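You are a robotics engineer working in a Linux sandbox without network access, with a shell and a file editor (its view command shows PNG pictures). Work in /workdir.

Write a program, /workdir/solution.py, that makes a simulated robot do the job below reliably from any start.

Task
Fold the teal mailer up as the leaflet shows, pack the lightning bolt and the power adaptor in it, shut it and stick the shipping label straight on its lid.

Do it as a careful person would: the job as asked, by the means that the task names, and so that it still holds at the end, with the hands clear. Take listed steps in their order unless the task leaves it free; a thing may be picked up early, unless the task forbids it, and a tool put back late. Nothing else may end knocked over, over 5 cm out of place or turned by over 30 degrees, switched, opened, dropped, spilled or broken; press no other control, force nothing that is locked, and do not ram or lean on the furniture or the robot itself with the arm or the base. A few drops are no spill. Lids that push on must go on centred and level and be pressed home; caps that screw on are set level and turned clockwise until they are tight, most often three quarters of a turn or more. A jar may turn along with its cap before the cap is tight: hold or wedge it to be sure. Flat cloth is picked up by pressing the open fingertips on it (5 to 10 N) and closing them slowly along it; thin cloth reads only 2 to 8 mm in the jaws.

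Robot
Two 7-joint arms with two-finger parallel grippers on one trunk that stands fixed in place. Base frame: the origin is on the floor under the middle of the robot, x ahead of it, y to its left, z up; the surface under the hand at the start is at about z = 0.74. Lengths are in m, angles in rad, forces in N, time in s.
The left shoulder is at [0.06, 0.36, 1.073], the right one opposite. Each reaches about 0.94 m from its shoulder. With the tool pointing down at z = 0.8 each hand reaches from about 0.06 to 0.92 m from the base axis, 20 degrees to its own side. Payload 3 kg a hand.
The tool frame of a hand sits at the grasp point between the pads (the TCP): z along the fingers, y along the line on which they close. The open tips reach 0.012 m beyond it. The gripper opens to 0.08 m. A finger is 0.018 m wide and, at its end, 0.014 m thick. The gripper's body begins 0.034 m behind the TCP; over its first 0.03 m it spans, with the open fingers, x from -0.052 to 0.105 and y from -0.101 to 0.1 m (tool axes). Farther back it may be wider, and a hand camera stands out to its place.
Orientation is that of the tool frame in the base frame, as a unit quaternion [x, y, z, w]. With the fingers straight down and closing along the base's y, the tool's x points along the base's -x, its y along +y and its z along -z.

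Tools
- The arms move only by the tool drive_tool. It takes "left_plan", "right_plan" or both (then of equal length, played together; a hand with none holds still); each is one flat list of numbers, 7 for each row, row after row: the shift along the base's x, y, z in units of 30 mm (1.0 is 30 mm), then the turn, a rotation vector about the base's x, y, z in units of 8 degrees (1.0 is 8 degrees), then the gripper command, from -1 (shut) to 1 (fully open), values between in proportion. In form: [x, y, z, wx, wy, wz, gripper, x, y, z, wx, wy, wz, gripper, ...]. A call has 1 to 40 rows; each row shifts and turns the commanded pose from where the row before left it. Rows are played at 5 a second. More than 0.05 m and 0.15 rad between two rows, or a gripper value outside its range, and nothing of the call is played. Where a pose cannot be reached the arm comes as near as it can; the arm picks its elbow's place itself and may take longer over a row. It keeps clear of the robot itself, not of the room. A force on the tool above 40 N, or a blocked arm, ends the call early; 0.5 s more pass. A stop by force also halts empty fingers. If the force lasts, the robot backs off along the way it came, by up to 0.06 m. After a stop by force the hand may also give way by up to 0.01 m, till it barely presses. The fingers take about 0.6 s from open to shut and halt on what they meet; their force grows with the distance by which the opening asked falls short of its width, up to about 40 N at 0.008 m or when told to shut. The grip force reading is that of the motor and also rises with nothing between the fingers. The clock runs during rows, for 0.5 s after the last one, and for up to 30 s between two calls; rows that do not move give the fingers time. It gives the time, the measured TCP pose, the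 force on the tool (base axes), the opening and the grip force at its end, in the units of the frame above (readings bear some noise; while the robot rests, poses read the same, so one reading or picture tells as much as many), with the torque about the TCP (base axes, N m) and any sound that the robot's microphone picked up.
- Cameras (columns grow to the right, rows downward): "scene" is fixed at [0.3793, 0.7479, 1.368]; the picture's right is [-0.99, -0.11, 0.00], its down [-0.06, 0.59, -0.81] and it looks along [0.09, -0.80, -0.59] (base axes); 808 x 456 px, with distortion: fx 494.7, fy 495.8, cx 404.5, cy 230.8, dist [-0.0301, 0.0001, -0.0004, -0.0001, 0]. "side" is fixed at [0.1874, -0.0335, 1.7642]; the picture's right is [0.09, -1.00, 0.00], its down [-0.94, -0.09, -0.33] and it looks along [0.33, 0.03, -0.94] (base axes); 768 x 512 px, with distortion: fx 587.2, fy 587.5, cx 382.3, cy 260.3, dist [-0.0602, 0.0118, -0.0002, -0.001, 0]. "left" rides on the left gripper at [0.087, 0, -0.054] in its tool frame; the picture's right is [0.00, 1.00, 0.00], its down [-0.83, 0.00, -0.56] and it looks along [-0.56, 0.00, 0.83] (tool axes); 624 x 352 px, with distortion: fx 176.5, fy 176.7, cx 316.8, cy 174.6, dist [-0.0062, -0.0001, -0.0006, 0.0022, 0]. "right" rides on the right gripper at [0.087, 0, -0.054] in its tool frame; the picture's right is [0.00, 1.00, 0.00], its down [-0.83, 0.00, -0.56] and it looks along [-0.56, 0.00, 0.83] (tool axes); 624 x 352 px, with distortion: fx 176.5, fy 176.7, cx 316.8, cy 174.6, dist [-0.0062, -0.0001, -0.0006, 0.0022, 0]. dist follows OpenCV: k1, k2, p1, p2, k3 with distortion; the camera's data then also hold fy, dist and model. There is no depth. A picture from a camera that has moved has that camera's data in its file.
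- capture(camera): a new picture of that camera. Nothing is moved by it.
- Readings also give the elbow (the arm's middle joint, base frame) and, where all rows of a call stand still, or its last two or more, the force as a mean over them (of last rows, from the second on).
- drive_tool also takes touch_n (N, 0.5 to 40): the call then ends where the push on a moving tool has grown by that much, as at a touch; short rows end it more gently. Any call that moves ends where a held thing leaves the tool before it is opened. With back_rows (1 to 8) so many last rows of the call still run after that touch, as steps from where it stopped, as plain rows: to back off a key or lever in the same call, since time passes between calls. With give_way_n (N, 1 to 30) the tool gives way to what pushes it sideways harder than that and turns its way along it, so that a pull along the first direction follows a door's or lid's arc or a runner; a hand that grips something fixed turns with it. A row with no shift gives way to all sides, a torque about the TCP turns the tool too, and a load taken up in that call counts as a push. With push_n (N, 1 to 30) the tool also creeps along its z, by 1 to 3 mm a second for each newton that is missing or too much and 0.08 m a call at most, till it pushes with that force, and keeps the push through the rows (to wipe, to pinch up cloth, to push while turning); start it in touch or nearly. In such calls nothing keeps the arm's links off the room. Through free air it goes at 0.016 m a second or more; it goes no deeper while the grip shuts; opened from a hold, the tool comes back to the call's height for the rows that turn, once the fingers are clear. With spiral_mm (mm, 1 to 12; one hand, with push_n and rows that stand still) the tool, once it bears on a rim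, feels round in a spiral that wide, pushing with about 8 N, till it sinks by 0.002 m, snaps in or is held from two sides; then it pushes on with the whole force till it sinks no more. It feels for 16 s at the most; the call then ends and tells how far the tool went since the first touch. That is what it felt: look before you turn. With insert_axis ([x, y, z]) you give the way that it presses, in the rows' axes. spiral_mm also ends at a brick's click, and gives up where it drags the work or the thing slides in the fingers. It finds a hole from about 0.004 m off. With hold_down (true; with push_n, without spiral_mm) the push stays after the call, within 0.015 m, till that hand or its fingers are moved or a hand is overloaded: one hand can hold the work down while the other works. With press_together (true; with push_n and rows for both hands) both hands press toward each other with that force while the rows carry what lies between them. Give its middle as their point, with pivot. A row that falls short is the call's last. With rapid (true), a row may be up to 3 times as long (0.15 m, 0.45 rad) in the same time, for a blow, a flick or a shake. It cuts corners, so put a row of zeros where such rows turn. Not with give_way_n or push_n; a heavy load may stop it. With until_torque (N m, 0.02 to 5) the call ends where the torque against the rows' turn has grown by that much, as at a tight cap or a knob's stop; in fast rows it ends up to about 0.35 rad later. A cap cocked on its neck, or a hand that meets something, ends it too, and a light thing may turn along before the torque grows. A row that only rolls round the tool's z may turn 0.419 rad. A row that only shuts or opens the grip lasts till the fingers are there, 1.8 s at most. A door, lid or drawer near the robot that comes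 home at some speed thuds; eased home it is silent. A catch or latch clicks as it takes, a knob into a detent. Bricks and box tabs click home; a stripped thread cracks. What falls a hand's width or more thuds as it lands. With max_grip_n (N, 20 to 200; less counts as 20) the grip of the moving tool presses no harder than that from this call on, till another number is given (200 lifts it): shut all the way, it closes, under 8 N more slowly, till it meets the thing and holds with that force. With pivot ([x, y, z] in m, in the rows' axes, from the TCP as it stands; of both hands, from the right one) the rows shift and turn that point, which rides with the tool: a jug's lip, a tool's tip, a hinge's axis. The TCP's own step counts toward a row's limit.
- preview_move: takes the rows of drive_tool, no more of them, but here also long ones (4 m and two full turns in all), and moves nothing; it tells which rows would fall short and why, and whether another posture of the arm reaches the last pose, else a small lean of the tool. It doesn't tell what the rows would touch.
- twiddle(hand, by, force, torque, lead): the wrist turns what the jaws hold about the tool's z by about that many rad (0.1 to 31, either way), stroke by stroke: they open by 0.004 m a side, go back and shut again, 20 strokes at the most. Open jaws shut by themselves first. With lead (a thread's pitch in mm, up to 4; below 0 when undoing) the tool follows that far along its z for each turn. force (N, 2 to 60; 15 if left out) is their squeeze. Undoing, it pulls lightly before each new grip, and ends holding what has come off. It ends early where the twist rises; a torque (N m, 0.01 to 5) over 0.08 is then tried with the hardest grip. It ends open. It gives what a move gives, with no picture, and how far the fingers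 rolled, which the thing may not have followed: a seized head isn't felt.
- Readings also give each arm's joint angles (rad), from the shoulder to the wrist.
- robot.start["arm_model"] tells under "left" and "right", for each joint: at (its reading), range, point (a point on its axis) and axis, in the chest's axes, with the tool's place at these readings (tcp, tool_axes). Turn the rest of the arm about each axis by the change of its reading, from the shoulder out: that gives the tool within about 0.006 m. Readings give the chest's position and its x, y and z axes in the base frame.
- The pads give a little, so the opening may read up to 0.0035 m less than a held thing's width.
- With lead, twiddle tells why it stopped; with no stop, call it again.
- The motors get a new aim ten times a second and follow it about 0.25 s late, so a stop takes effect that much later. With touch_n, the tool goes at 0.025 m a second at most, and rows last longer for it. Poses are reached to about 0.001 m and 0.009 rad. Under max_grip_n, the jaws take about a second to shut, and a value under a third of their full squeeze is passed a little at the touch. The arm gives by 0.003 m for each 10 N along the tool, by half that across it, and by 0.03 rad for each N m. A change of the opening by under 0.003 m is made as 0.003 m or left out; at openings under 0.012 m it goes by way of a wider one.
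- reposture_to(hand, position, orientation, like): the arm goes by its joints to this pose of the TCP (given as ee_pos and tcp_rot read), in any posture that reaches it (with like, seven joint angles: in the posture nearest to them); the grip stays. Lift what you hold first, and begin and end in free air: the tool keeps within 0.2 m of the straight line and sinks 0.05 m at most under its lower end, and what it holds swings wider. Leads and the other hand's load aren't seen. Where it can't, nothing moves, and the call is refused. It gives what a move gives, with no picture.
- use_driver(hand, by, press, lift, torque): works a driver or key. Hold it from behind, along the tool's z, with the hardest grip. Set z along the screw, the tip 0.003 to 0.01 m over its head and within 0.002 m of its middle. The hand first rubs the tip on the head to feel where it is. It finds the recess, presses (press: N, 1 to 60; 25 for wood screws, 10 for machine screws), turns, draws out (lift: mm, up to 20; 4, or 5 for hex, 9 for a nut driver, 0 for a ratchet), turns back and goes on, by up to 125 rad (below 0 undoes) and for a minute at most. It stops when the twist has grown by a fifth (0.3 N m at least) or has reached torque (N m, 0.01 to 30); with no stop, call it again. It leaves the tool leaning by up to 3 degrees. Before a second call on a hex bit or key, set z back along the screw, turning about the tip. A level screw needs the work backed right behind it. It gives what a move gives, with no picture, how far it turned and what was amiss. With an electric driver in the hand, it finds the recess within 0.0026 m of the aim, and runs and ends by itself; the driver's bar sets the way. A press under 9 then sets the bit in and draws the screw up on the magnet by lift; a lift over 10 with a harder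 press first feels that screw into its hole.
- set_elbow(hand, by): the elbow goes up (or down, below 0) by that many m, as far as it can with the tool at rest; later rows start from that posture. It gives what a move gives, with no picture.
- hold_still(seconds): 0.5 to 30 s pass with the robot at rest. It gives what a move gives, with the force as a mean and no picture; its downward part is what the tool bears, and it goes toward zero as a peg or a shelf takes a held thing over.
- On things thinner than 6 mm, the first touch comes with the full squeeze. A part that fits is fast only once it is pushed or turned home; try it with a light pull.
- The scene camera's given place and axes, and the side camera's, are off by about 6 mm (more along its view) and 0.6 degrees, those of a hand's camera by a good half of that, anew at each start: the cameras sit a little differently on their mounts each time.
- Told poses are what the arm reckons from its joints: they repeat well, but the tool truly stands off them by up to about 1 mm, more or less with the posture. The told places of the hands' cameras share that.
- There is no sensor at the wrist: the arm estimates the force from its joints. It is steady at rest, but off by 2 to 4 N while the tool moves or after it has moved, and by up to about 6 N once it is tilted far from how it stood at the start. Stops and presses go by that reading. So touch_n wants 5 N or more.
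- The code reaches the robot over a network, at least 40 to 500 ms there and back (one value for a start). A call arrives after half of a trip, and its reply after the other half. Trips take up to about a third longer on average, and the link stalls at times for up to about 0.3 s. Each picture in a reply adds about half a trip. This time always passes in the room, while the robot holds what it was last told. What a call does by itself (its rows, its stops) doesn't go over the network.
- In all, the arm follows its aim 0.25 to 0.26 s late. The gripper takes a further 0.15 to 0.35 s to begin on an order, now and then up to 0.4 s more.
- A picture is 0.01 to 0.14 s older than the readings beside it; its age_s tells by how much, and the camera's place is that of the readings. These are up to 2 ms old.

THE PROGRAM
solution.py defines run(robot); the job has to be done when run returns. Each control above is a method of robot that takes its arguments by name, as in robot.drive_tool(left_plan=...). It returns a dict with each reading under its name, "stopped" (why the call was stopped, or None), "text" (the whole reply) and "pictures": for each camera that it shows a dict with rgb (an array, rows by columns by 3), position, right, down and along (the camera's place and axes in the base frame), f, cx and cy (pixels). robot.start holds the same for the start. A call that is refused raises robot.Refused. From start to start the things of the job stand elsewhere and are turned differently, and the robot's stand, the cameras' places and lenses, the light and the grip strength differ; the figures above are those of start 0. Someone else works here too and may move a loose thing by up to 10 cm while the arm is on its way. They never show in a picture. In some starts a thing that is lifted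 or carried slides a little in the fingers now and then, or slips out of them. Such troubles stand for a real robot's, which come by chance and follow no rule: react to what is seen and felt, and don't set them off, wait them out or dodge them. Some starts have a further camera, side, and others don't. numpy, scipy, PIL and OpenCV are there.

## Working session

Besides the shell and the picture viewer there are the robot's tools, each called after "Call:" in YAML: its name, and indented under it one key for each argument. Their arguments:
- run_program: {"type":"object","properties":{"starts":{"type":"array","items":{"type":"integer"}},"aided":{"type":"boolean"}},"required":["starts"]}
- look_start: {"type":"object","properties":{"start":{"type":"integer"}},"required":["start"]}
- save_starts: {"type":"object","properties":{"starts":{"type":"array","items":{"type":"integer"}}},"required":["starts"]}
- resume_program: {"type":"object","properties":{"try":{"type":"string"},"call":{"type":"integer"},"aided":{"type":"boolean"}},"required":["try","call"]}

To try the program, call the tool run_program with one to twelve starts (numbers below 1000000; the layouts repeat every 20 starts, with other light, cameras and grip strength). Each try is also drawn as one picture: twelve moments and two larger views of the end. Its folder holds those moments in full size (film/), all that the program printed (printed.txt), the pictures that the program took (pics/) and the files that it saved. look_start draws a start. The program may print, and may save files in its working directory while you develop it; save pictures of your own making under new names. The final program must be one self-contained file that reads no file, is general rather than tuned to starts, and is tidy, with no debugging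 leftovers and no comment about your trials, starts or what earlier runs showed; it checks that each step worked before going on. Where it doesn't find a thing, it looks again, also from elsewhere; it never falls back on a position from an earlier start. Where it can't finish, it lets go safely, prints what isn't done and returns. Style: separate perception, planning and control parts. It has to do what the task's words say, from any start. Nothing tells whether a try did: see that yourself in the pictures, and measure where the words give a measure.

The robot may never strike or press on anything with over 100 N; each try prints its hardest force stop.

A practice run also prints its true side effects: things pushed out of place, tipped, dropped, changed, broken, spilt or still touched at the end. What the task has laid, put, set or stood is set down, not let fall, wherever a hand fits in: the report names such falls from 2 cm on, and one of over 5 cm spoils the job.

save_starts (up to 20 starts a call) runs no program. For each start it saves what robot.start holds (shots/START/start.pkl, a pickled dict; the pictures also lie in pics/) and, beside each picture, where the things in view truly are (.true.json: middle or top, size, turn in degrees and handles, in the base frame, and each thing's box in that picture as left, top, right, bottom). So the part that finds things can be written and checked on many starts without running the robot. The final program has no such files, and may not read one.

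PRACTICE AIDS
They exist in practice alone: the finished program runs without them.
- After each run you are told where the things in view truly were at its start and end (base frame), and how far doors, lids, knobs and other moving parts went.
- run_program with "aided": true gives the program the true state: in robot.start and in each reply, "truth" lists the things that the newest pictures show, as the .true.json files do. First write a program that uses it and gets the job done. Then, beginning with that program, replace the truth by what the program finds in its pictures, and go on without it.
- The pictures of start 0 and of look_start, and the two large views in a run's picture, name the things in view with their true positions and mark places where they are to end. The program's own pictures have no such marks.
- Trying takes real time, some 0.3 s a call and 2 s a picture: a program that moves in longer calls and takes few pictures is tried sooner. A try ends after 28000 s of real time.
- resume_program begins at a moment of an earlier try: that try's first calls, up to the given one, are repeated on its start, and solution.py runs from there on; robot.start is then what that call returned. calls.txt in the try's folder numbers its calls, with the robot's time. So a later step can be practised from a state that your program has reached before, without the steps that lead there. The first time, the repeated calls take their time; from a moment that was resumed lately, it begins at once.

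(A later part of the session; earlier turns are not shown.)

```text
truly, parts that move: teal mailer right inner wall turns from 90 (shut) to 0 (open) degrees: 0 at the start, -0.3 to 94.1 on the way, 89 at the end; teal mailer right wall top turns from 90 (shut) to 0 (open) degrees: 0 at the start, -0.5 to 99 on the way, 90.4 at the end; teal mailer right back ear turns from 90 (shut) to 0 (open) degrees: 0 at the start, -15.3 to 149.9 on the way, 89.5 at the end; teal mailer right outer wall turns from 90 (shut) to 0 (open) degrees: -0 at the start, -2.6 to 90.4 on the way, 89.6 at the end; teal mailer right lid wing turns from 90 (shut) to 0 (open) degrees: 0 at the start, 0 to 159.5 on the way, 91.9 at the end; teal mailer right front ear turns from 90 (shut) to 0 (open) degrees: -0 at the start, -14.5 to 147.3 on the way, 89.5 at the end; teal mailer back wall turns from 90 (shut) to 0 (open) degrees: -0 at the start, -0.6 to 143.4 on the way, 90.7 at the end; teal mailer lid turns from 90 (shut) to 0 (open) degrees: -0 at the start, -0 to 89.7 on the way, 89.7 at the end
The mailer is folded, packed, shut and labelled.

start 218: the program ran to its end; ended at 884 s after 478 calls; force stops 1, the hardest at 40 N; side effects: none; picture: runs/086_start218/film.png
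truly, at the start (base frame, m): teal mailer middle [0.549, -0.008, 0.741], turned -61.0 degrees; lightning bolt middle [0.799, 0.331, 0.748], turned -48.0 degrees; teal mailer inside top [0.553, -0.006, 0.743], turned -61.0 degrees; power adaptor middle [0.525, 0.327, 0.751], turned -128.0 degrees; shipping label middle [0.655, -0.294, 0.815], turned -76.0 degrees; teal mailer right front ear middle [0.529, -0.15, 0.741], turned to -0.0 degrees (shut 90.0, open 0.0); teal mailer left lid wing middle [0.651, 0.169, 0.741], turned to 0.0 degrees (shut 90.0, open 0.0); teal mailer right outer wall middle [0.61, -0.117, 0.741], turned to -0.0 degrees (shut 90.0, open 0.0); teal mailer front wall middle [0.472, -0.05, 0.741], turned to 0.0 degrees (shut 90.0, open 0.0); teal mailer left back ear middle [0.569, 0.135, 0.741], turned to 0.0 degrees (shut 90.0, open 0.0); teal mailer right wall top middle [0.627, -0.147, 0.741], turned to 0.0 degrees (shut 90.0, open 0.0); teal mailer left inner wall middle [0.455, 0.162, 0.741], turned to 0.0 degrees (shut 90.0, open 0.0); teal mailer right inner wall middle [0.643, -0.177, 0.741], turned to 0.0 degrees (shut 90.0, open 0.0); teal mailer left wall top middle [0.472, 0.132, 0.741], turned to 0.0 degrees (shut 90.0, open 0.0); teal mailer right back ear middle [0.681, -0.066, 0.741], turned to 0.0 degrees (shut 90.0, open 0.0); teal mailer left outer wall middle [0.489, 0.102, 0.741], turned to -0.0 degrees (shut 90.0, open 0.0)
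truly, at the end (base frame, m): teal mailer middle [0.475, 0.007, 0.741], turned -90.0 degrees; lightning bolt middle [0.473, 0.033, 0.751], turned -47.0 degrees; teal mailer inside top [0.479, 0.007, 0.743], turned -90.0 degrees; power adaptor middle [0.466, -0.031, 0.754], turned -1.0 degrees; shipping label middle [0.475, -0.017, 0.804], turned -90.0 degrees; teal mailer right wall top middle [0.475, -0.083, 0.805], turned to 89.3 degrees (shut 90.0, open 0.0); teal mailer left wall top middle [0.475, 0.098, 0.805], turned to 87.6 degrees (shut 90.0, open 0.0); teal mailer right lid wing middle [0.476, -0.073, 0.779], turned to 94.4 degrees (shut 90.0, open 0.0); teal mailer left lid wing middle [0.476, 0.088, 0.779], turned to 93.8 degrees (shut 90.0, open 0.0); teal mailer right outer wall middle [0.475, -0.086, 0.773], turned to 89.6 degrees (shut 90.0, open 0.0); teal mailer left outer wall middle [0.475, 0.101, 0.773], turned to 89.6 degrees (shut 90.0, open 0.0); teal mailer right inner wall middle [0.475, -0.079, 0.774], turned to 90.1 degrees (shut 90.0, open 0.0); teal mailer left inner wall middle [0.475, 0.094, 0.774], turned to 91.7 degrees (shut 90.0, open 0.0); teal mailer left front ear middle [0.443, 0.097, 0.772], turned to 89.5 degrees (shut 90.0, open 0.0); teal mailer left back ear middle [0.506, 0.097, 0.771], turned to 89.5 degrees (shut 90.0, open 0.0); teal mailer lid middle [0.475, 0.007, 0.802], turned to 91.5 degrees (shut 90.0, open 0.0)
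truly, parts that move: teal mailer right front ear turns from 90 (shut) to 0 (open) degrees: -0 at the start, -14.1 to 147.7 on the way, 89.5 at the end; teal mailer left lid wing turns from 90 (shut) to 0 (open) degrees: 0 at the start, -41.3 to 163.1 on the way, 93.8 at the end; teal mailer right outer wall turns from 90 (shut) to 0 (open) degrees: -0 at the start, -2.8 to 90.4 on the way, 89.6 at the end; teal mailer front wall turns from 90 (shut) to 0 (open) degrees: 0 at the start, 0 to 143.2 on the way, 89.4 at the end; teal mailer left back ear turns from 90 (shut) to 0 (open) degrees: 0 at the start, -15.9 to 153.6 on the way, 89.5 at the end; teal mailer right wall top turns from 90 (shut) to 0 (open) degrees: 0 at the start, -0.6 to 98.6 on the way, 89.3 at the end; teal mailer left inner wall turns from 90 (shut) to 0 (open) degrees: 0 at the start, 0 to 121.1 on the way, 91.7 at the end; teal mailer right inner wall turns from 90 (shut) to 0 (open) degrees: 0 at the start, -0.4 to 106.1 on the way, 90.1 at the end
Trouble in shutting the lid: stopped in row 7 (right hand): the force on the tool passed its limit at 40 N (the readings are from after the stop)
The mailer is folded, packed, shut and labelled.

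start 219: the program ran to its end; ended at 984 s after 538 calls; force stops 1, the hardest at 40 N; side effects: none; picture: runs/086_start219/film.png
truly, at the start (base frame, m): teal mailer middle [0.592, -0.034, 0.741], turned 7.0 degrees; lightning bolt middle [0.719, 0.385, 0.748], turned 137.0 degrees; teal mailer inside top [0.591, -0.03, 0.743], turned 7.0 degrees; power adaptor middle [0.45, 0.338, 0.751], turned -143.0 degrees; shipping label middle [0.608, -0.345, 0.815], turned -90.0 degrees; label feeder middle [0.646, -0.345, 0.777], turned -90.0 degrees; teal mailer front wall middle [0.603, -0.121, 0.741], turned to 0.0 degrees (shut 90.0, open 0.0); teal mailer left front ear middle [0.489, -0.135, 0.741], turned to -0.0 degrees (shut 90.0, open 0.0); teal mailer tuck flap middle [0.558, 0.221, 0.741], turned to -0.0 degrees (shut 90.0, open 0.0); teal mailer right front ear middle [0.717, -0.105, 0.741], turned to -0.0 degrees (shut 90.0, open 0.0); teal mailer left lid wing middle [0.465, 0.125, 0.741], turned to 0.0 degrees (shut 90.0, open 0.0); teal mailer lid middle [0.569, 0.139, 0.741], turned to -0.0 degrees (shut 90.0, open 0.0); teal mailer left outer wall middle [0.468, -0.05, 0.741], turned to -0.0 degrees (shut 90.0, open 0.0); teal mailer right outer wall middle [0.716, -0.018, 0.741], turned to -0.0 degrees (shut 90.0, open 0.0); teal mailer left wall top middle [0.433, -0.055, 0.741], turned to 0.0 degrees (shut 90.0, open 0.0); teal mailer right wall top middle [0.75, -0.013, 0.741], turned to 0.0 degrees (shut 90.0, open 0.0)
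truly, at the end (base frame, m): teal mailer middle [0.478, 0.008, 0.741], turned -90.0 degrees; lightning bolt middle [0.478, 0.032, 0.751], turned 133.0 degrees; teal mailer inside top [0.482, 0.008, 0.743], turned -90.0 degrees; power adaptor middle [0.472, -0.029, 0.754], turned 180.0 degrees; shipping label middle [0.478, -0.015, 0.804], turned -90.0 degrees; teal mailer left wall top middle [0.479, 0.099, 0.805], turned to 86.4 degrees (shut 90.0, open 0.0); teal mailer right wall top middle [0.478, -0.082, 0.804], turned to 91.5 degrees (shut 90.0, open 0.0); teal mailer left lid wing middle [0.48, 0.089, 0.779], turned to 93.0 degrees (shut 90.0, open 0.0); teal mailer left outer wall middle [0.479, 0.102, 0.773], turned to 89.6 degrees (shut 90.0, open 0.0); teal mailer right lid wing middle [0.479, -0.073, 0.779], turned to 92.2 degrees (shut 90.0, open 0.0); teal mailer left inner wall middle [0.479, 0.095, 0.774], turned to 92.9 degrees (shut 90.0, open 0.0); teal mailer right outer wall middle [0.478, -0.085, 0.773], turned to 89.6 degrees (shut 90.0, open 0.0); teal mailer left front ear middle [0.447, 0.098, 0.772], turned to 89.5 degrees (shut 90.0, open 0.0); teal mailer right inner wall middle [0.478, -0.078, 0.773], turned to 87.9 degrees (shut 90.0, open 0.0); teal mailer left back ear middle [0.51, 0.098, 0.771], turned to 89.5 degrees (shut 90.0, open 0.0); teal mailer right front ear middle [0.446, -0.082, 0.772], turned to 89.5 degrees (shut 90.0, open 0.0)
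truly, parts that move: teal mailer front wall turns from 90 (shut) to 0 (open) degrees: 0 at the start, 0 to 143.2 on the way, 89.4 at the end; teal mailer left front ear turns from 90 (shut) to 0 (open) degrees: -0 at the start, -14.2 to 148.8 on the way, 89.5 at the end; teal mailer tuck flap turns from 90 (shut) to 0 (open) degrees: -0 at the start, -0.9 to 118.5 on the way, 88.1 at the end; teal mailer right front ear turns from 90 (shut) to 0 (open) degrees: -0 at the start, -14.2 to 143.2 on the way, 89.5 at the end; teal mailer left lid wing turns from 90 (shut) to 0 (open) degrees: 0 at the start, -39.1 to 161.7 on the way, 93 at the end; teal mailer lid turns from 90 (shut) to 0 (open) degrees: -0 at the start, -0 to 91.5 on the way, 91.5 at the end; teal mailer left outer wall turns from 90 (shut) to 0 (open) degrees: -0 at the start, -0.5 to 90.5 on the way, 89.6 at the end; teal mailer right outer wall turns from 90 (shut) to 0 (open) degrees: -0 at the start, -2.3 to 90 on the way, 89.6 at the end
Trouble in raising the back wall: stopped in row 7 (right hand): the held thing left the tool
Trouble in packing the power adaptor: stopped in row 4 (left hand): the held thing left the tool
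The mailer is folded, packed, shut and labelled.
```

View /workdir/runs/086_start214/film.png

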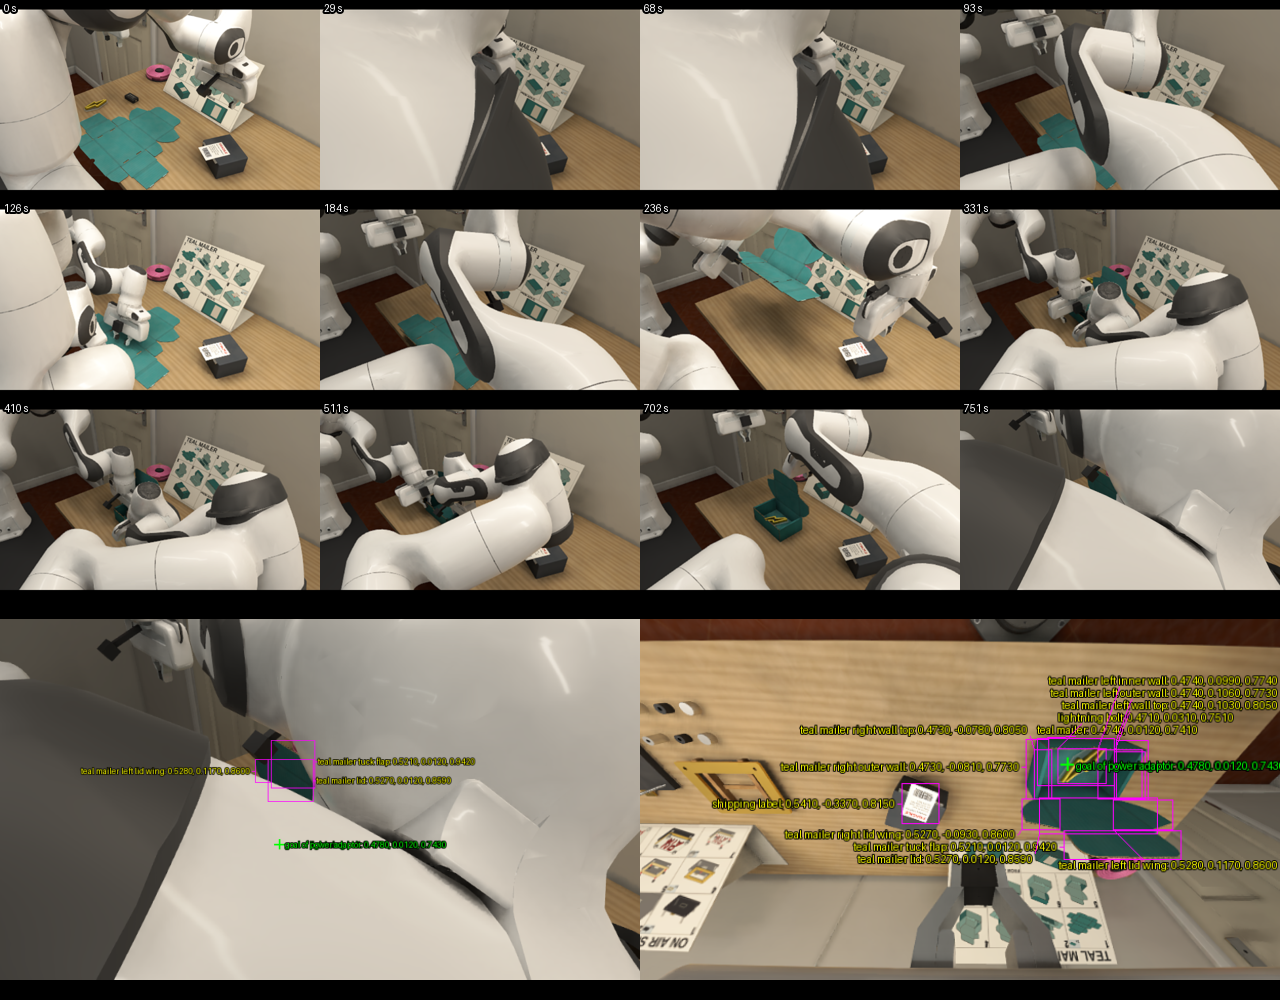

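```bash
cd /workdir; cp solution.py old/final_086.py; head -70 runs/086_start214/calls.txt | awk '{printf "%s:%s:%s  ",$1,$2,substr($4,1,5)}'; ls runs/086_start214/pics/*.png | head -40 | xargs -n1 basename | tr '\n' ' '
```

```text
1:1.9:drive  2:3.0:hold_  3:3.1:captu  4:3.4:captu  5:5.7:drive  6:10.4:repos  7:16.3:repos  8:17.4:drive  9:18.6:hold_  10:18.7:captu  11:19.0:captu  12:21.1:drive  13:22.3:hold_  14:22.4:captu  15:22.6:captu  16:29.3:drive  17:30.4:hold_  18:30.6:captu  19:30.9:captu  20:35.8:drive  21:39.5:drive  22:40.6:drive  23:41.7:hold_  24:41.9:captu  25:43.1:drive  26:44.3:hold_  27:44.4:captu  28:46.0:drive  29:48.0:drive  30:49.7:drive  31:53.1:drive  32:54.0:drive  33:55.5:drive  34:56.9:drive  35:58.6:drive  36:61.9:drive  37:63.0:hold_  38:63.2:captu  39:63.5:captu  40:68.5:drive  41:70.1:drive  42:71.2:drive  43:72.3:hold_  44:72.5:captu  45:73.7:drive  46:74.8:hold_  47:75.0:captu  48:76.6:drive  49:78.5:drive  50:80.0:drive  51:83.7:drive  52:84.6:drive  53:86.0:drive  54:87.5:drive  55:88.9:drive  56:93.0:drive  57:94.2:hold_  58:94.3:captu  59:94.6:captu  60:96.9:drive  61:103.8:repos  62:104.9:drive  63:108.5:drive  64:109.7:hold_  65:109.8:captu  66:110.1:captu  67:111.6:drive  68:113.5:drive  69:114.6:drive  70:115.4:drive  000_left.png 000_right.png 000_scene.png 000_side.png 003_right.png 004_left.png 012_right.png 013_left.png 017_right.png 018_left.png 022_right.png 023_left.png 030_left.png 033_left.png 047_right.png 048_left.png 054_left.png 058_left.png 072_right.png 073_left.png 081_right.png 082_left.png 121_right.png 123_left.png 131_right.png 132_left.png 140_right.png 156_right.png 157_left.png 164_right.png 165_left.png 169_right.png 170_left.png 187_right.png 188_left.png 193_right.png 194_left.png 213_left.png 244_right.png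 245_left.png 
```

```bash
cd /workdir; wc -l src/*.py; cat src/job.py
```

```text
   77 src/card.py
  179 src/ctl.py
   60 src/dev.py
  136 src/geo.py
  757 src/job.py
    1 src/m1.py
   12 src/main.py
  406 src/plan.py
  311 src/see.py
   13 src/t1.py
   15 src/t2.py
 1967 total

# ======================================================================================
# Control: the job
# ======================================================================================

# A step is tried until `done` holds. `expect` gives the creases that it should leave.
Step = namedtuple("Step", "name act expect done")
ATTEMPTS = 5
SEEN = 0.55       # the least support for a fit to be trusted
GLIMPSED = 0.35   # the same where the thing is partly hidden


def rolled(name):
    return {f"{name} {part}": 90.0 for part in ("front ear", "back ear", "outer", "top", "inner")}


class Job:
    def __init__(self, robot):
        self.arms = Arms(robot)
        self.eyes = Eyes(robot)
        self.troubles = (Trouble, robot.Refused)
        self.mailer = {"z": TABLE}   # its state, as last seen
        self.places = {}             # the goods and the label
        self.packed = set()
        self.locked = set()          # the sides whose tabs have clicked home
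        self.labelled = self.smoothed = False
        self.edge = self.sites = None
        self.attempt = 0

    @property
    def box(self):
        return place_of(self.mailer)

    def crease(self, name):
        return self.mailer.get(name, 0.0)

    # ---- looking

    def overview(self, number=0):
        self.arms.bring({hand: (lookout(side, number), self.arms.joints(hand)) for side, hand in HAND.items()})
        return self.eyes.views()

    def find(self, name, state, views=None):
        """Searches the whole table for a thing, from one lookout after another."""
        for number in range(3):
            views = views if views and number == 0 else self.overview(number)
            found = discover(SHAPES[name], state, views)
            dbg(self, f'find {name} {number}', est=(name, found))
            if found["support"] > (GLIMPSED if name == MAILER and not self.sites else SEEN):
                return toward_feeder(found, views) if name == LABEL else found
        raise Trouble(f"the {name} is nowhere to be seen")

    def locate(self, item, views=None):
        self.places[item.name] = place_of(self.find(item.name, {"z": TABLE}, views))

    def survey(self):
        """Calibrates the cameras on the flat sheet, finds the things, and chooses where to work."""
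        overview = self.overview()
        self.mailer = self.find(MAILER, {"z": TABLE}, overview)
        self.stand_back()
        views = overview + self.eyes.views()
        self.arms.go_both({hand: [watch(side, self.box.origin, 120, 140, 10)] for side, hand in HAND.items()})
        self.mailer = self.eyes.calibrate(self.mailer, views + self.eyes.views())
        dbg(self, f'calibrated {self.eyes.mounts}', est=(MAILER, self.mailer))
        if self.mailer["support"] < 0.8:
            raise Trouble("the views of the sheet do not agree")
        for item in ITEMS:
            self.locate(item, overview)
        self.places[LABEL] = place_of(self.find(LABEL, {"z": TABLE + FEEDER_HEIGHT}, overview))
        self.edge = table_edge(overview)
        self.sites = choose_sites(self.edge, self.places[LABEL])
        dbg(self, f'edge {self.edge} sites {[site.origin[:2] for site in self.sites]}')

    def watching(self, hand):
        return watch(SIDE[hand], self.box.origin)

    def stand_back(self, left=ELBOW_OUT, right=ELBOW_OUT):
        self.arms.bring({"left": (self.watching("left"), left), "right": (self.watching("right"), right)})

    def look(self, expect=None):
        """Measures the mailer from both sides, and also from the front if its wings are in question."""
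        expect = expect or {}
        spreads = {**ON_TABLE, **dict.fromkeys(expect, 20.0)}
        if self.crease("back") > 30:
            spreads = {"front": 3.0, "back": 3.0, "lid": 3.0, "tuck": 8.0, **spreads}
        self.stand_back()
        views = self.eyes.views()
        if "left wing" in expect or "right wing" in expect:
            views += self.overview()
        guesses = [{**self.mailer, **expect}] + [self.mailer] * bool(expect)
        fit = best_fit(SHAPES[MAILER], guesses, spreads, views)
        dbg(self, 'look', est=(MAILER, fit))
        if fit["support"] < SEEN:
            self.mailer = self.find(MAILER, self.mailer)
            self.stand_back()
            fit = best_fit(SHAPES[MAILER], [self.mailer, {**self.mailer, **expect}], spreads, self.eyes.views())
        self.mailer = {**fit, **{name: angle for side in self.locked for name, angle in rolled(HAND[side]).items()}}

    def has_moved(self, *hands):
        """A quick look at the mailer from where the hands are, which takes note if it is elsewhere."""
        fit = best_fit(SHAPES[MAILER], [self.mailer], ON_TABLE, self.eyes.views(*hands))
        dbg(self, 'confirm', est=(MAILER, fit))
        moved = np.linalg.norm(self.box.local(place_of(fit).origin)) > 12
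        if moved:
            self.mailer = fit
        return moved

    def confirm(self):
        """A last look before the hands touch the mailer."""
        if self.has_moved():
            raise Trouble("the mailer has moved")

    # ---- making room

    def sheet_site(self):
        return room_for_front(self.box, self.places[LABEL], self.edge)

    def in_the_way(self):
        zones = busy_zones(self.sites, self.sheet_site())
        return [item for item in ITEMS if gap(footprint(item, self.places[item.name]), zones) < 4]

    def clear_site(self):
        """Moves those of the goods aside that lie where the hands will need room."""
        for item in self.in_the_way():
            views, zones = self.overview(), busy_zones(self.sites, self.sheet_site()) + [(self.box, SHEET)]
            self.locate(item, views)
            own = [(self.places[item.name], [outskirts(item, 15)])]
            for goal, points in waiting_places(item, zones, self.sites.home):
                if all(gap(point[None], own) == 0 for point in points[~bare(points, views)]):
                    break
            else:
                raise Trouble(f"there is no room for the {item.name}")
            dbg(self, f'{item.name} to {goal.origin} {goal.yaw}')
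            goal = handy(item, goal)
            with self.carrying(item, goal):
                self.put_down(item, goal)

    def slide_sheet(self):
        """Slides the flat sheet away from the feeder, under two open fingers. It lags behind them."""
        arms, frame, shift = self.arms, self.box, self.sheet_site().origin - self.box.origin
        hand = HAND[self.near_side()]
        start = Pose(frame.origin + (TIP + CARD + 1) * UP, attitude(-90 * SIDE[hand]), 80.0)
        arms.go(hand, shifted(start, 110 * UP))
        self.confirm()
        arms.go(hand, shifted(start, 5 * UP))
        if not arms.touch(hand, -11 * UP):
            raise Trouble("the sheet is not under the hand")
        pressing = shifted(arms.told[hand], -1.5 * UP)
        arms.go(hand, 0.5, pressing, 1.5, shifted(pressing, 1.4 * shift))
        dbg(self, 'slid', hand)
        arms.let_up(hand)
        self.mailer.update(zip("xyz", frame.origin + shift))

    # ---- the front and back walls

    def near_side(self):
        """The side whose hand reaches the middle of the mailer best."""
        return 1 if self.box.origin[1] < 130 else -1

    def front_side(self):
        """The side on which the front wall lies."""
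        return 1 if cos(self.box.yaw) > -0.05 else -1

    def raise_front(self):
        """One hand holds the sheet down. The other pushes against its front edge and drags that up."""
        arms, frame = self.arms, self.box.mirrored(self.front_side())
        lifter, holder = HAND[frame.side], HAND[-frame.side]

        def tip():
            return frame.local(arms.measured(lifter).pos) + attitude(-90) @ NAIL

        def felt(hand):
            return (arms.force(hand) @ frame.axes)[1]

        def bite(edge, z):
            y, pull = edge + 2.5, 4.0
            paths = {lifter: [15.0, edge_push(frame, edge - 5, 12), edge_push(frame, edge - 5, 4),
                              1.0, edge_push(frame, edge - 5, z), 0.8, edge_push(frame, y, z)],
                     holder: [3.0, sheet_hold(frame, floor + CARD + 1), 1.0, sheet_hold(frame, floor - 6, pull)]}
            for _ in range(6):
                if arms.move(paths, step=0.8):
                    return False, max(edge, tip()[1])
                dbg(self, 'in', lifter, holder)
                if -felt(lifter) > 10.5:
                    break
                y += np.clip((12.5 + felt(lifter)) / 2, 0.8, 3.0)
                pull += np.clip((7 - felt(holder)) / 3, 0, 2)
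                paths = {lifter: [edge_push(frame, y, z)], holder: [sheet_hold(frame, floor - 6, pull)]}
            edge = tip()[1] + 1.0
            arc = [edge_push(frame, y + WALL * (1 - cos(angle)), z + WALL * sin(angle)) for angle in range(4, 49, 4)]
            return not arms.move({lifter: arc}) and -felt(lifter) > 4.5, edge

        edge, floor = -HALF_DEPTH - WALL, 0.0
        ways = {holder: [sheet_hold(frame, 220, -60), sheet_hold(frame, 120, -30)],
                lifter: [edge_push(frame, -125, 220), edge_push(frame, -100, 120)]}
        arms.ready({holder: [self.watching(holder), *ways[holder], sheet_hold(frame, 0)],
                    lifter: [self.watching(lifter), *ways[lifter], edge_push(frame, edge - 5, 0), behind_front(frame, edge, 110)]},
                   self.attempt // 2)
        arms.go_both(ways)
        self.confirm()
        if self.crease("front") < 12:
            arms.go_both({holder: [sheet_hold(frame, 20, -30)], lifter: [edge_push(frame, -90, 7)]})
            if not arms.touch(lifter, -9 * UP):
                raise Trouble("the sheet is not under the hand")
            floor = tip()[2] - CARD
            arms.go(lifter, edge_push(frame, -90, 12), edge_push(frame, edge - 5, 12))
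            arms.go(holder, sheet_hold(frame, 8))
            for clearance in (0.4, 0.1, 0.6, -0.2, 0.4, 0.1):
                lifted, edge = bite(edge, floor + clearance)
                dbg(self, 'top', lifter, holder)
                arms.go(lifter, edge_push(frame, edge - 5, tip()[2] + 2), step=15)
                if lifted:
                    break
                arms.let_up(holder, 12)
            else:
                raise Trouble("the front edge does not come up")
        else:
            arms.go_both({holder: [sheet_hold(frame, 8), 2.0, sheet_hold(frame, -3)], lifter: [edge_push(frame, edge - 10, 60)]})
        arms.go(lifter, edge_push(frame, edge - 5, 7), *[behind_front(frame, edge, angle) for angle in range(20, 111, 5)], step=15)
        arms.wait(3)
        dbg(self, 'over', lifter, holder)
        arms.go(lifter, *[behind_front(frame, edge, angle) for angle in range(100, 54, -10)])
        arms.go_both({lifter: [shifted(arms.told[lifter], frame.axes @ (0, -10, 90)), edge_push(frame, -125, 220)],
                      holder: [sheet_hold(frame, 10), sheet_hold(frame, 140), sheet_hold(frame, 230, -60)]})

    def plan_carry(self):
        """The hand, grasp and first posture with the most ease to carry the sheet to its site."""
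        options, wall = [], self.crease("front")
        for side, hand in HAND.items():
            frame = self.box.mirrored(side)
            hanging = Place((450, 20, TABLE + CARRY), -90, side, SLOPE)
            for cost, grasp in ((0, (60, 0)), (0.04, (60, 180)), (0.08, (-30, 0)), (0.12, (-30, 180))):
                path = [shifted(wall_pinch(frame, grasp, wall, 40, 130), 160 * UP), *carry_path(frame, grasp, wall, hanging)]
                joints, ease = self.arms.reach[hand].follow(path[::-1], ELBOW_WIDE - np.radians([0] * 6 + [grasp[1]]))
                options.append((min(ease, 0.2) - cost - 0.03 * (side != self.front_side()), frame, grasp, hanging, path, joints))
        return sorted(options, key=lambda option: -option[0])[self.attempt // 2][1:]

    def begin_back(self):
        """Carries the sheet to its site, and bends its back crease while it hangs in the air."""
        arms, wall = self.arms, self.crease("front")
        frame, grasp, hanging, path, joints = self.plan_carry()
        carrier, bender = HAND[frame.side], HAND[-frame.side]
        dbg(self, f'carry {carrier} {grasp} {joints}')
        arms.bring({bender: (aside(-frame.side, hanging.origin), ELBOW_UP)})
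        arms.bring({carrier: (path[0], joints)}, 0.1)
        arms.go(carrier, wall_pinch(frame, grasp, wall, 40, 130))
        self.confirm()
        arms.go(carrier, wall_pinch(frame, grasp, wall, 40))
        arms.pinch(carrier, "the front wall")
        try:
            arms.go(carrier, 8.0, path[2], 20.0, *path[3:], turn=4)
            dbg(self, 'carried', carrier)
            arms.swing_elbow(carrier, ELBOW_WIDE)
            dbg(self, 'swung', carrier)
            self.bend_back(hanging.mirrored(-frame.side))
        finally:
            self.lay_down(self.sites.laying.mirrored(frame.side), grasp)

    def bend_back(self, frame):
        arms, hand = self.arms, HAND[frame.side]
        arms.go(hand, shifted(wing_pinch(frame, 0, 80, 130), 100 * UP))
        guess = {**self.mailer, **state_of(frame), "front": HANGING, "back": 0.0}
        fit = best_fit(SHAPES[MAILER], [guess], {**ON_TABLE, "z": 20.0, "pitch": 6.0, "roll": 6.0, "back": 5.0}, self.eyes.views(hand))
        dbg(self, f'hanging {place_of(fit).origin - frame.origin} {np.array([fit[k] for k in ("yaw", "pitch", "roll", "back")])} {fit["support"]:.2f}', hand, est=(MAILER, fit))
        if fit["support"] < SEEN:
            raise Trouble("the sheet does not hang as it should")
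        frame = place_of(fit).mirrored(frame.side)
        arms.go(hand, shifted(wing_pinch(frame, 0, 80, 70), 30 * UP), wing_pinch(frame, 0, 80, 45), 15.0, wing_pinch(frame, 0, 80))
        arms.pinch(hand, "the lid's wing")
        arms.go(hand, *[wing_pinch(frame, angle, 0) for angle in range(5, 126, 5)])
        arms.wait(3)
        dbg(self, '125', 'left', 'right')
        arms.go(hand, *[wing_pinch(frame, angle, 0) for angle in range(120, 64, -5)])

    def lay_down(self, site, grasp):
        """Lays the hanging sheet on the table, once the other hand is out of the way."""
        arms, carrier, bender = self.arms, HAND[site.side], HAND[-site.side]
        arms.grip(bender, 50)
        clear = backed(arms.told[bender], 60)
        arms.move({bender: [clear, shifted(backed(clear, 60), 40 * UP), aside(-site.side, site.origin)]})
        if arms.measured(carrier).width > 1.5:
            low, down = shifted(wall_pinch(site, grasp, 55, 0), (max(0, 450 - site.origin[0]), 0, 30)), wall_pinch(site, grasp, 68, 0)
            arms.move({carrier: [20.0, shifted(low, 140 * UP), low, 8.0, shifted(wall_pinch(site, grasp, 55, 0), 25 * UP)]})
            for _ in range(3):
                arms.move({carrier: [shifted(down, UP)] * 4}, step=8.0)
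                arms.let_go(carrier, 60, 6 * down.rot[:, 2])
< truncated lines 300-487 >
...rs the held item until the fingertips are at a height or it stands, and lets go."""
        arms, hand = self.arms, "left"
        arms.go(hand, item_grasp(item, place, height + 16, 0), step=12)
        arms.move({hand: [item_grasp(item, place, height, 0)]}, step=4, touch_n=7)
        dbg(self, 'low', hand)
        arms.grip(hand, item.width + 7)
        arms.go(hand, item_grasp(item, place, 30, item.width + 7), over_item(item, place, 80, item.width + 7), step=20)

    def put_down(self, item, place):
        self.arms.go("left", over_item(item, place, 130, 0), item_grasp(item, place, 30, 0))
        self.release(item, place, item.grip_z + 0.5)
        self.places[item.name] = place

    def slid(self, item, place):
        """How far the held item has slid from `place`, where it would be had it stayed put in the jaws."""
        fit = best_fit(SHAPES[item.name], [state_of(place)], {"x": 8.0, "y": 8.0, "z": 4.0, "yaw": 3.0}, self.eyes.views("left"))
        dbg(self, f'held {place_of(fit).origin - place.origin}', 'left', est=(item.name, fit))
        if not self.holds(item):
            raise Trouble(f"the {item.name} has slipped out")
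        return place_of(fit).origin - place.origin if fit["support"] > GLIMPSED else np.zeros(3)

    def spot(self, item):
        return Place(self.box.point((*item.spot, 0)), self.box.yaw + item.turn)

    def inside(self, place):
        return gap(place.origin[None], [(self.box, INSIDE)]) == 0

    def pack(self, item):
        arms, hand = self.arms, "left"

        def above(x, y, z, width=0):
            return shifted(item_grasp(item, self.spot(item), z, width), self.box.axes @ (x, y, 0))

        self.locate(item)
        if not self.inside(self.places[item.name]):
            self.stand_back()
            with self.carrying(item, self.spot(item)):
                arms.go(hand, above(-230, -70, 130))
                self.has_moved("right")
                arms.go(hand, above(0, -50, 130), 20.0, above(0, -25, 90), above(0, 0, 85))
                spot = self.spot(item)
                slid = self.slid(item, Place(spot.origin + (85 - item.grip_z) * UP, spot.yaw))
                goal = Place(spot.origin - (*slid[:2], 0), spot.yaw)
                arms.go(hand, item_grasp(item, goal, 80, 0))
                self.release(item, goal, 24.5)
            arms.go(hand, above(0, -25, 110, 70))
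            fit = best_fit(SHAPES[item.name], [{**state_of(spot), "z": TABLE + CARD}], ON_TABLE, self.eyes.views(hand))
            dbg(self, 'packed', hand, est=(item.name, fit))
            arms.go(hand, above(0, -50, 130, 70), above(-230, -70, 130, 70))
            if fit["support"] < 0.3 or not self.inside(place_of(fit)):
                raise Trouble(f"the {item.name} is not seen in the box")
        self.packed.add(item)

    # ---- shutting

    def hold_rim(self, frame):
        """Sets the hand opposite the frame's side just over the front wall's top edge."""
        holder = HAND[-frame.side]
        self.arms.go(holder, shifted(rim_press(frame, 100, 170), frame.axes @ (0, -20, 0)), rim_press(frame, 40))
        self.confirm()
        self.arms.go(holder, rim_press(frame, 4), step=10)

    def leave_rim(self, frame):
        holder = HAND[-frame.side]
        self.arms.let_up(holder, 11)
        self.arms.go(holder, rim_press(frame, 40), rim_press(frame, 70, 170))

    def crease_tuck(self):
        arms, frame, hand, holder = self.arms, self.box.mirrored(-1), "left", "right"
        first = self.crease("tuck")
        self.stand_back(left=ELBOW_UP)
        self.hold_rim(frame)
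        arms.go(hand, shifted(tuck_pinch(frame, first, 60, 130), 40 * UP), tuck_pinch(frame, first, 60, 40),
                15.0, tuck_pinch(frame, first, 60))
        arms.pinch(hand, "the tuck flap")
        arms.hold_down(holder, 22)
        arms.go(hand, *[tuck_pinch(frame, tuck, 0) for tuck in np.linspace(first, 125, 27)[1:]])
        arms.wait(3)
        dbg(self, 'tuck', hand, holder)
        arms.go(hand, *[tuck_pinch(frame, tuck, 0) for tuck in range(120, 69, -5)])
        arms.grip(hand, 30)
        arms.go(hand, 10.0, tuck_pinch(frame, 70, 30, 40), 45.0, shifted(tuck_pinch(frame, 20, 30, 150), 40 * UP))
        self.leave_rim(frame)

    def crease_wing(self, side):
        arms, frame, hand, holder = self.arms, self.box.mirrored(side), HAND[side], HAND[-side]
        first = max(0.0, self.crease(hand + " wing"))
        around = wing_grasp(frame, first, -first, 60, back_off=28.5)
        self.hold_rim(frame)
        arms.go(hand, shifted(around, frame.axes @ (110, 0, 60)), 20.0, around)
        arms.pinch(hand, "the lid's wing")
        arms.hold_down(holder, 22)
        arms.go(hand, *[wing_grasp(frame, angle, -angle, 0) for angle in np.linspace(first, 60, 13)[1:]])
        arms.wait(3)
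        keys = (60, -58, 10), (64, -52, 20), (70, -44, 32), (78, -36, 42), (86, -28, 46), (98, -20, 46)
        arms.go(hand, *[wing_grasp(frame, *key) for key in keys], turn=4, loose=True)
        arms.swing_elbow(hand, ELBOW_OUT)   # or the wrist may flip over on the way out
        arms.wait(2)
        dbg(self, 'wing', hand, holder)
        away = wing_grasp(frame, 45, 0, 70)
        arms.go(hand, 10.0, wing_grasp(frame, 80, -10, 50), away, 45.0, shifted(away, frame.axes @ (130, 0, 60)), loose=True)
        self.leave_rim(frame)

    def overfold_wings(self):
        """Folds both wings flat against the lid at once, so that they spring back to about square."""
        frames = {hand: self.box.mirrored(side) for side, hand in HAND.items()}

        def both(path, **options):
            self.arms.go_both({hand: path(frame) for hand, frame in frames.items()}, **options)

        self.stand_back()
        both(lambda f: [shifted(wing_cage(f, 200, 28, 10), 40 * UP), wing_cage(f, 160, 28, 10)])
        self.confirm()
        both(lambda f: [wing_cage(f, 130, 28, 10), 6.0, wing_cage(f, 76, 28, 10)])
        both(lambda f: [wing_cage(f, *key) for key in ((64, 26), (58, 16), (57, 11), (57, 11))], step=2, loose=True)
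        self.arms.wait(3)
        dbg(self, 'flat', 'left', 'right')
        both(lambda f: [2.0, wing_cage(f, 60, 31), wing_cage(f, 76, 31, 4), 6.0, wing_cage(f, 110, 31, 10),
                        45.0, shifted(wing_cage(f, 200, 31, 10), 60 * UP)], loose=True)

    def shut_lid(self):
        arms, box = self.arms, self.box.mirrored(self.near_side())
        hand = HAND[box.side]
        self.stand_back()
        arms.go(HAND[-box.side], watch(-box.side, box.origin, 305))
        ready = corner_grasp(box, 0, 10)
        arms.go(hand, shifted(ready, box.axes @ (190, 20, 90)), shifted(ready, box.axes @ (0, 20, 50)))
        self.confirm()
        arms.go(hand, 15.0, ready, corner_grasp(box, 0))
        arms.go(hand, *[corner_grasp(box, stage) for stage in np.arange(0.25, 8.1, 0.25)], loose=True)
        dbg(self, 'tucked', hand)
        keys = (163, -6, 68), (169, -2, 68), (175, 3, 80), (182, 6, 80)
        arms.go(hand, *[lid_push(box, *key) for key in keys], step=2, turn=2, loose=True)
        dbg(self, 'down', hand)
        arms.go(hand, shifted(lid_push(box, *keys[-1]), 25 * UP), box.pose((0, -35, TOP_Z + 25), 0),
                4.0, box.pose((0, -35, TOP_Z + 4), 0))
        arms.press(hand, 10, 10)
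        dbg(self, 'pressed', hand)
        arms.let_up(hand, 30)

    # ---- labelling

    def see_label(self, guess, spreads, *hands):
        fit = best_fit(SHAPES[LABEL], [state_of(guess)], spreads, self.eyes.views(*hands))
        dbg(self, f'label {guess.local(place_of(fit).origin)} {np.array([fit[k] for k in ("yaw", "pitch", "roll")])}', est=(LABEL, fit))
        return place_of(fit) if fit["support"] > SEEN else None

    def label_spot(self):
        return Place(self.box.point((23, 0, TOP_Z + MID)), self.box.yaw)

    def approach_label(self):
        """Brings the right hand before the label's free end, and returns the heading that it will hold it with."""
        arms, hand, spot, options = self.arms, "right", self.label_spot(), []
        for cost, heading in ((0, 0), (0.05, 180)):
            path = sum(label_ways(self.places[LABEL], spot, heading), [])
            rated = arms.reach[hand].postures(path, arms.joints(hand), 60)
            options += [(rating - cost, heading, path[0], joints) for rating, joints in rated]
        if not options:
            raise Trouble("the label is out of reach")
        _, heading, first, joints = sorted(options, key=lambda option: -option[0])[self.attempt // 2 % len(options)]
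        dbg(self, f'label heading {heading} {_:.2f} {joints}')
        arms.bring({"left": (watch(-1, self.box.origin, 230), ELBOW_OUT), hand: (first, joints)})
        for number in (1, 2):
            arms.go(hand, label_ways(self.places[LABEL], spot, heading).looking[number])
            seen = self.see_label(self.places[LABEL], ON_TABLE, hand)
            if seen is None:
                self.places[LABEL] = place_of(self.find(LABEL, {"z": TABLE + FEEDER_HEIGHT}))
                raise Trouble("the label is not where it was")
            self.places[LABEL] = seen
        return heading

    def take_label(self):
        """Peels the label off its feeder, and returns the heading that it is held with."""
        arms, hand, heading = self.arms, "right", self.approach_label()
        ways = label_ways(self.places[LABEL], self.label_spot(), heading)
        arms.go(hand, *ways.lifting, step=5.0)
        dbg(self, 'at label', hand)
        for _ in range(2):
            if arms.grip(hand, 0) < 2.5:
                break
            dbg(self, 'TROUBLE crumpled', hand)
            arms.grip(hand, 14)
            arms.move({hand: [shifted(backed(arms.told[hand], 3), 2 * UP)]}, loose=True)
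        dbg(self, 'pinched', hand)
        arms.grip(hand, 0)
        arms.move({hand: ways.peeling}, step=5.0, loose=True)
        if self.see_label(self.places[LABEL], {"x": 3.0, "y": 3.0, "yaw": 2.0}, hand) is not None:
            raise Trouble("the label is still on its feeder")
        return heading

    def stick_label(self):
        """Lays the label on from its far end. The left hand pins it, or the glue would hold it to a finger."""
        arms, hand, helper = self.arms, "right", "left"
        heading = self.take_label()
        self.has_moved(helper)
        spot = self.label_spot()
        ways = label_ways(self.places[LABEL], spot, heading)
        arms.move({hand: ways.over[:1]}, loose=True)
        arms.move({hand: [10.0, ways.over[1], 2.0, *ways.laying]}, loose=True)
        dbg(self, 'laid', hand)
        arms.go(helper, label_dab(spot, -100, 60, 160), label_dab(spot, 0, 45, 60), 10.0, label_dab(spot, 0, 38, 4))
        arms.hold_down(helper, 10)
        dbg(self, 'pinned', hand, helper)
        self.labelled = True
        arms.go(hand, *ways.leaving[:-1], 30.0, ways.leaving[-1], step=2, loose=True)
        arms.let_up(helper, 12)
        arms.go(helper, label_dab(spot, 0, 45, 60), label_dab(spot, -100, 60, 160))
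        arms.go(hand, spot.pose((170, -40, 150), heading, (0, -15)))

    def smooth_label(self):
        """Presses the label on all over."""
        arms, hand, spot = self.arms, HAND[self.near_side()], self.label_spot()
        spot = self.see_label(spot, ON_TABLE)
        if spot is None:
            raise Trouble("the label is not seen on the lid")
        spot = spot.mirrored(SIDE[hand])
        arms.go_both({HAND[-spot.side]: [watch(-spot.side, spot.origin, 305)], hand: [spot.pose((0, 34, 60), 0)]})
        for y in (32, 11, -11, -32):
            for x in (-16, 16):
                arms.go(hand, spot.pose((x, y, 8), 0), 3.0, spot.pose((x, y, 1), 0))
                arms.press(hand, 8, 6)
                dbg(self, 'dab', hand)
                arms.let_up(hand, 12)
        self.stand_back()
        self.smoothed = self.see_label(self.label_spot(), ON_TABLE) is not None

    # ---- the whole

    def steps(self):
        def reached(**least):
            return lambda: all(self.crease(name.replace("_", " ")) >= angle for name, angle in least.items())

        def side(number, *sites):
            name = HAND[number]
            return Step(f"rolling the {name} side", lambda: self.make_side(number, *(getattr(self.sites, site) for site in sites)),
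                        {**rolled(name), "front": 88.0, "back": 88.0},
                        lambda: number in self.locked and self.crease(name + " outer") > 75)

        def packing(item):
            return Step(f"packing the {item.name}", lambda: self.pack(item), {}, lambda: item in self.packed)

        def wing(number):
            name = HAND[number] + " wing"
            return Step(f"creasing the {name}", lambda: self.crease_wing(number), {name: 54.0}, lambda: self.crease(name) > 40)

        return [
            Step("finding the things", self.survey, None, lambda: self.sites),
            Step("making room", self.clear_site, {}, lambda: not self.in_the_way()),
            Step("sliding the sheet clear", self.slide_sheet, {},
                 lambda: np.linalg.norm(self.sheet_site().origin - self.box.origin) < 15),
            Step("raising the front wall", self.raise_front, {"front": 60.0}, reached(front=45)),
            Step("raising the back wall", self.begin_back, {"back": 57.0, "front": 60.0}, reached(back=45)),
            Step("standing the walls up", self.overfold_walls, {"front": 82.0, "back": 79.0}, reached(front=75, back=73)),
            side(-1, "left", "left"), side(1, "right", "home"), packing(BOLT), packing(ADAPTOR),
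            Step("creasing the tuck flap", self.crease_tuck, {"tuck": 67.0}, reached(tuck=55)),
            wing(-1), wing(1),
            Step("squaring the wings", self.overfold_wings, {"left wing": 92.0, "right wing": 92.0},
                 reached(left_wing=80, right_wing=80)),
            Step("shutting the lid", self.shut_lid, {"lid": 90.0, "tuck": 89.0}, reached(lid=78)),
            Step("laying the label on", self.stick_label, {}, lambda: self.labelled),
            Step("pressing the label on", self.smooth_label, {}, lambda: self.smoothed),
        ]

    def guarded(self, name, act):
        """Tells whether an action ran through. If it did not, the hands let go."""
        try:
            act()
            return True
        except self.troubles as trouble:
            print(f"Trouble in {name}: {trouble}")
            dbg(self, f'TROUBLE {trouble}', 'left', 'right')
            self.arms.withdraw()
            return False

    def perform(self, step):
        """Tries a step until it is seen to be done, and tells whether it is."""
        for self.attempt in range(ATTEMPTS):
            if step.done():
                return True
            dbg(self, f'==== {step.name} {self.attempt}')
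            self.guarded(step.name, step.act)
            if step.expect is not None and not any(self.guarded("looking", lambda: self.look(step.expect)) for _ in range(2)):
                return False
        return step.done()
```

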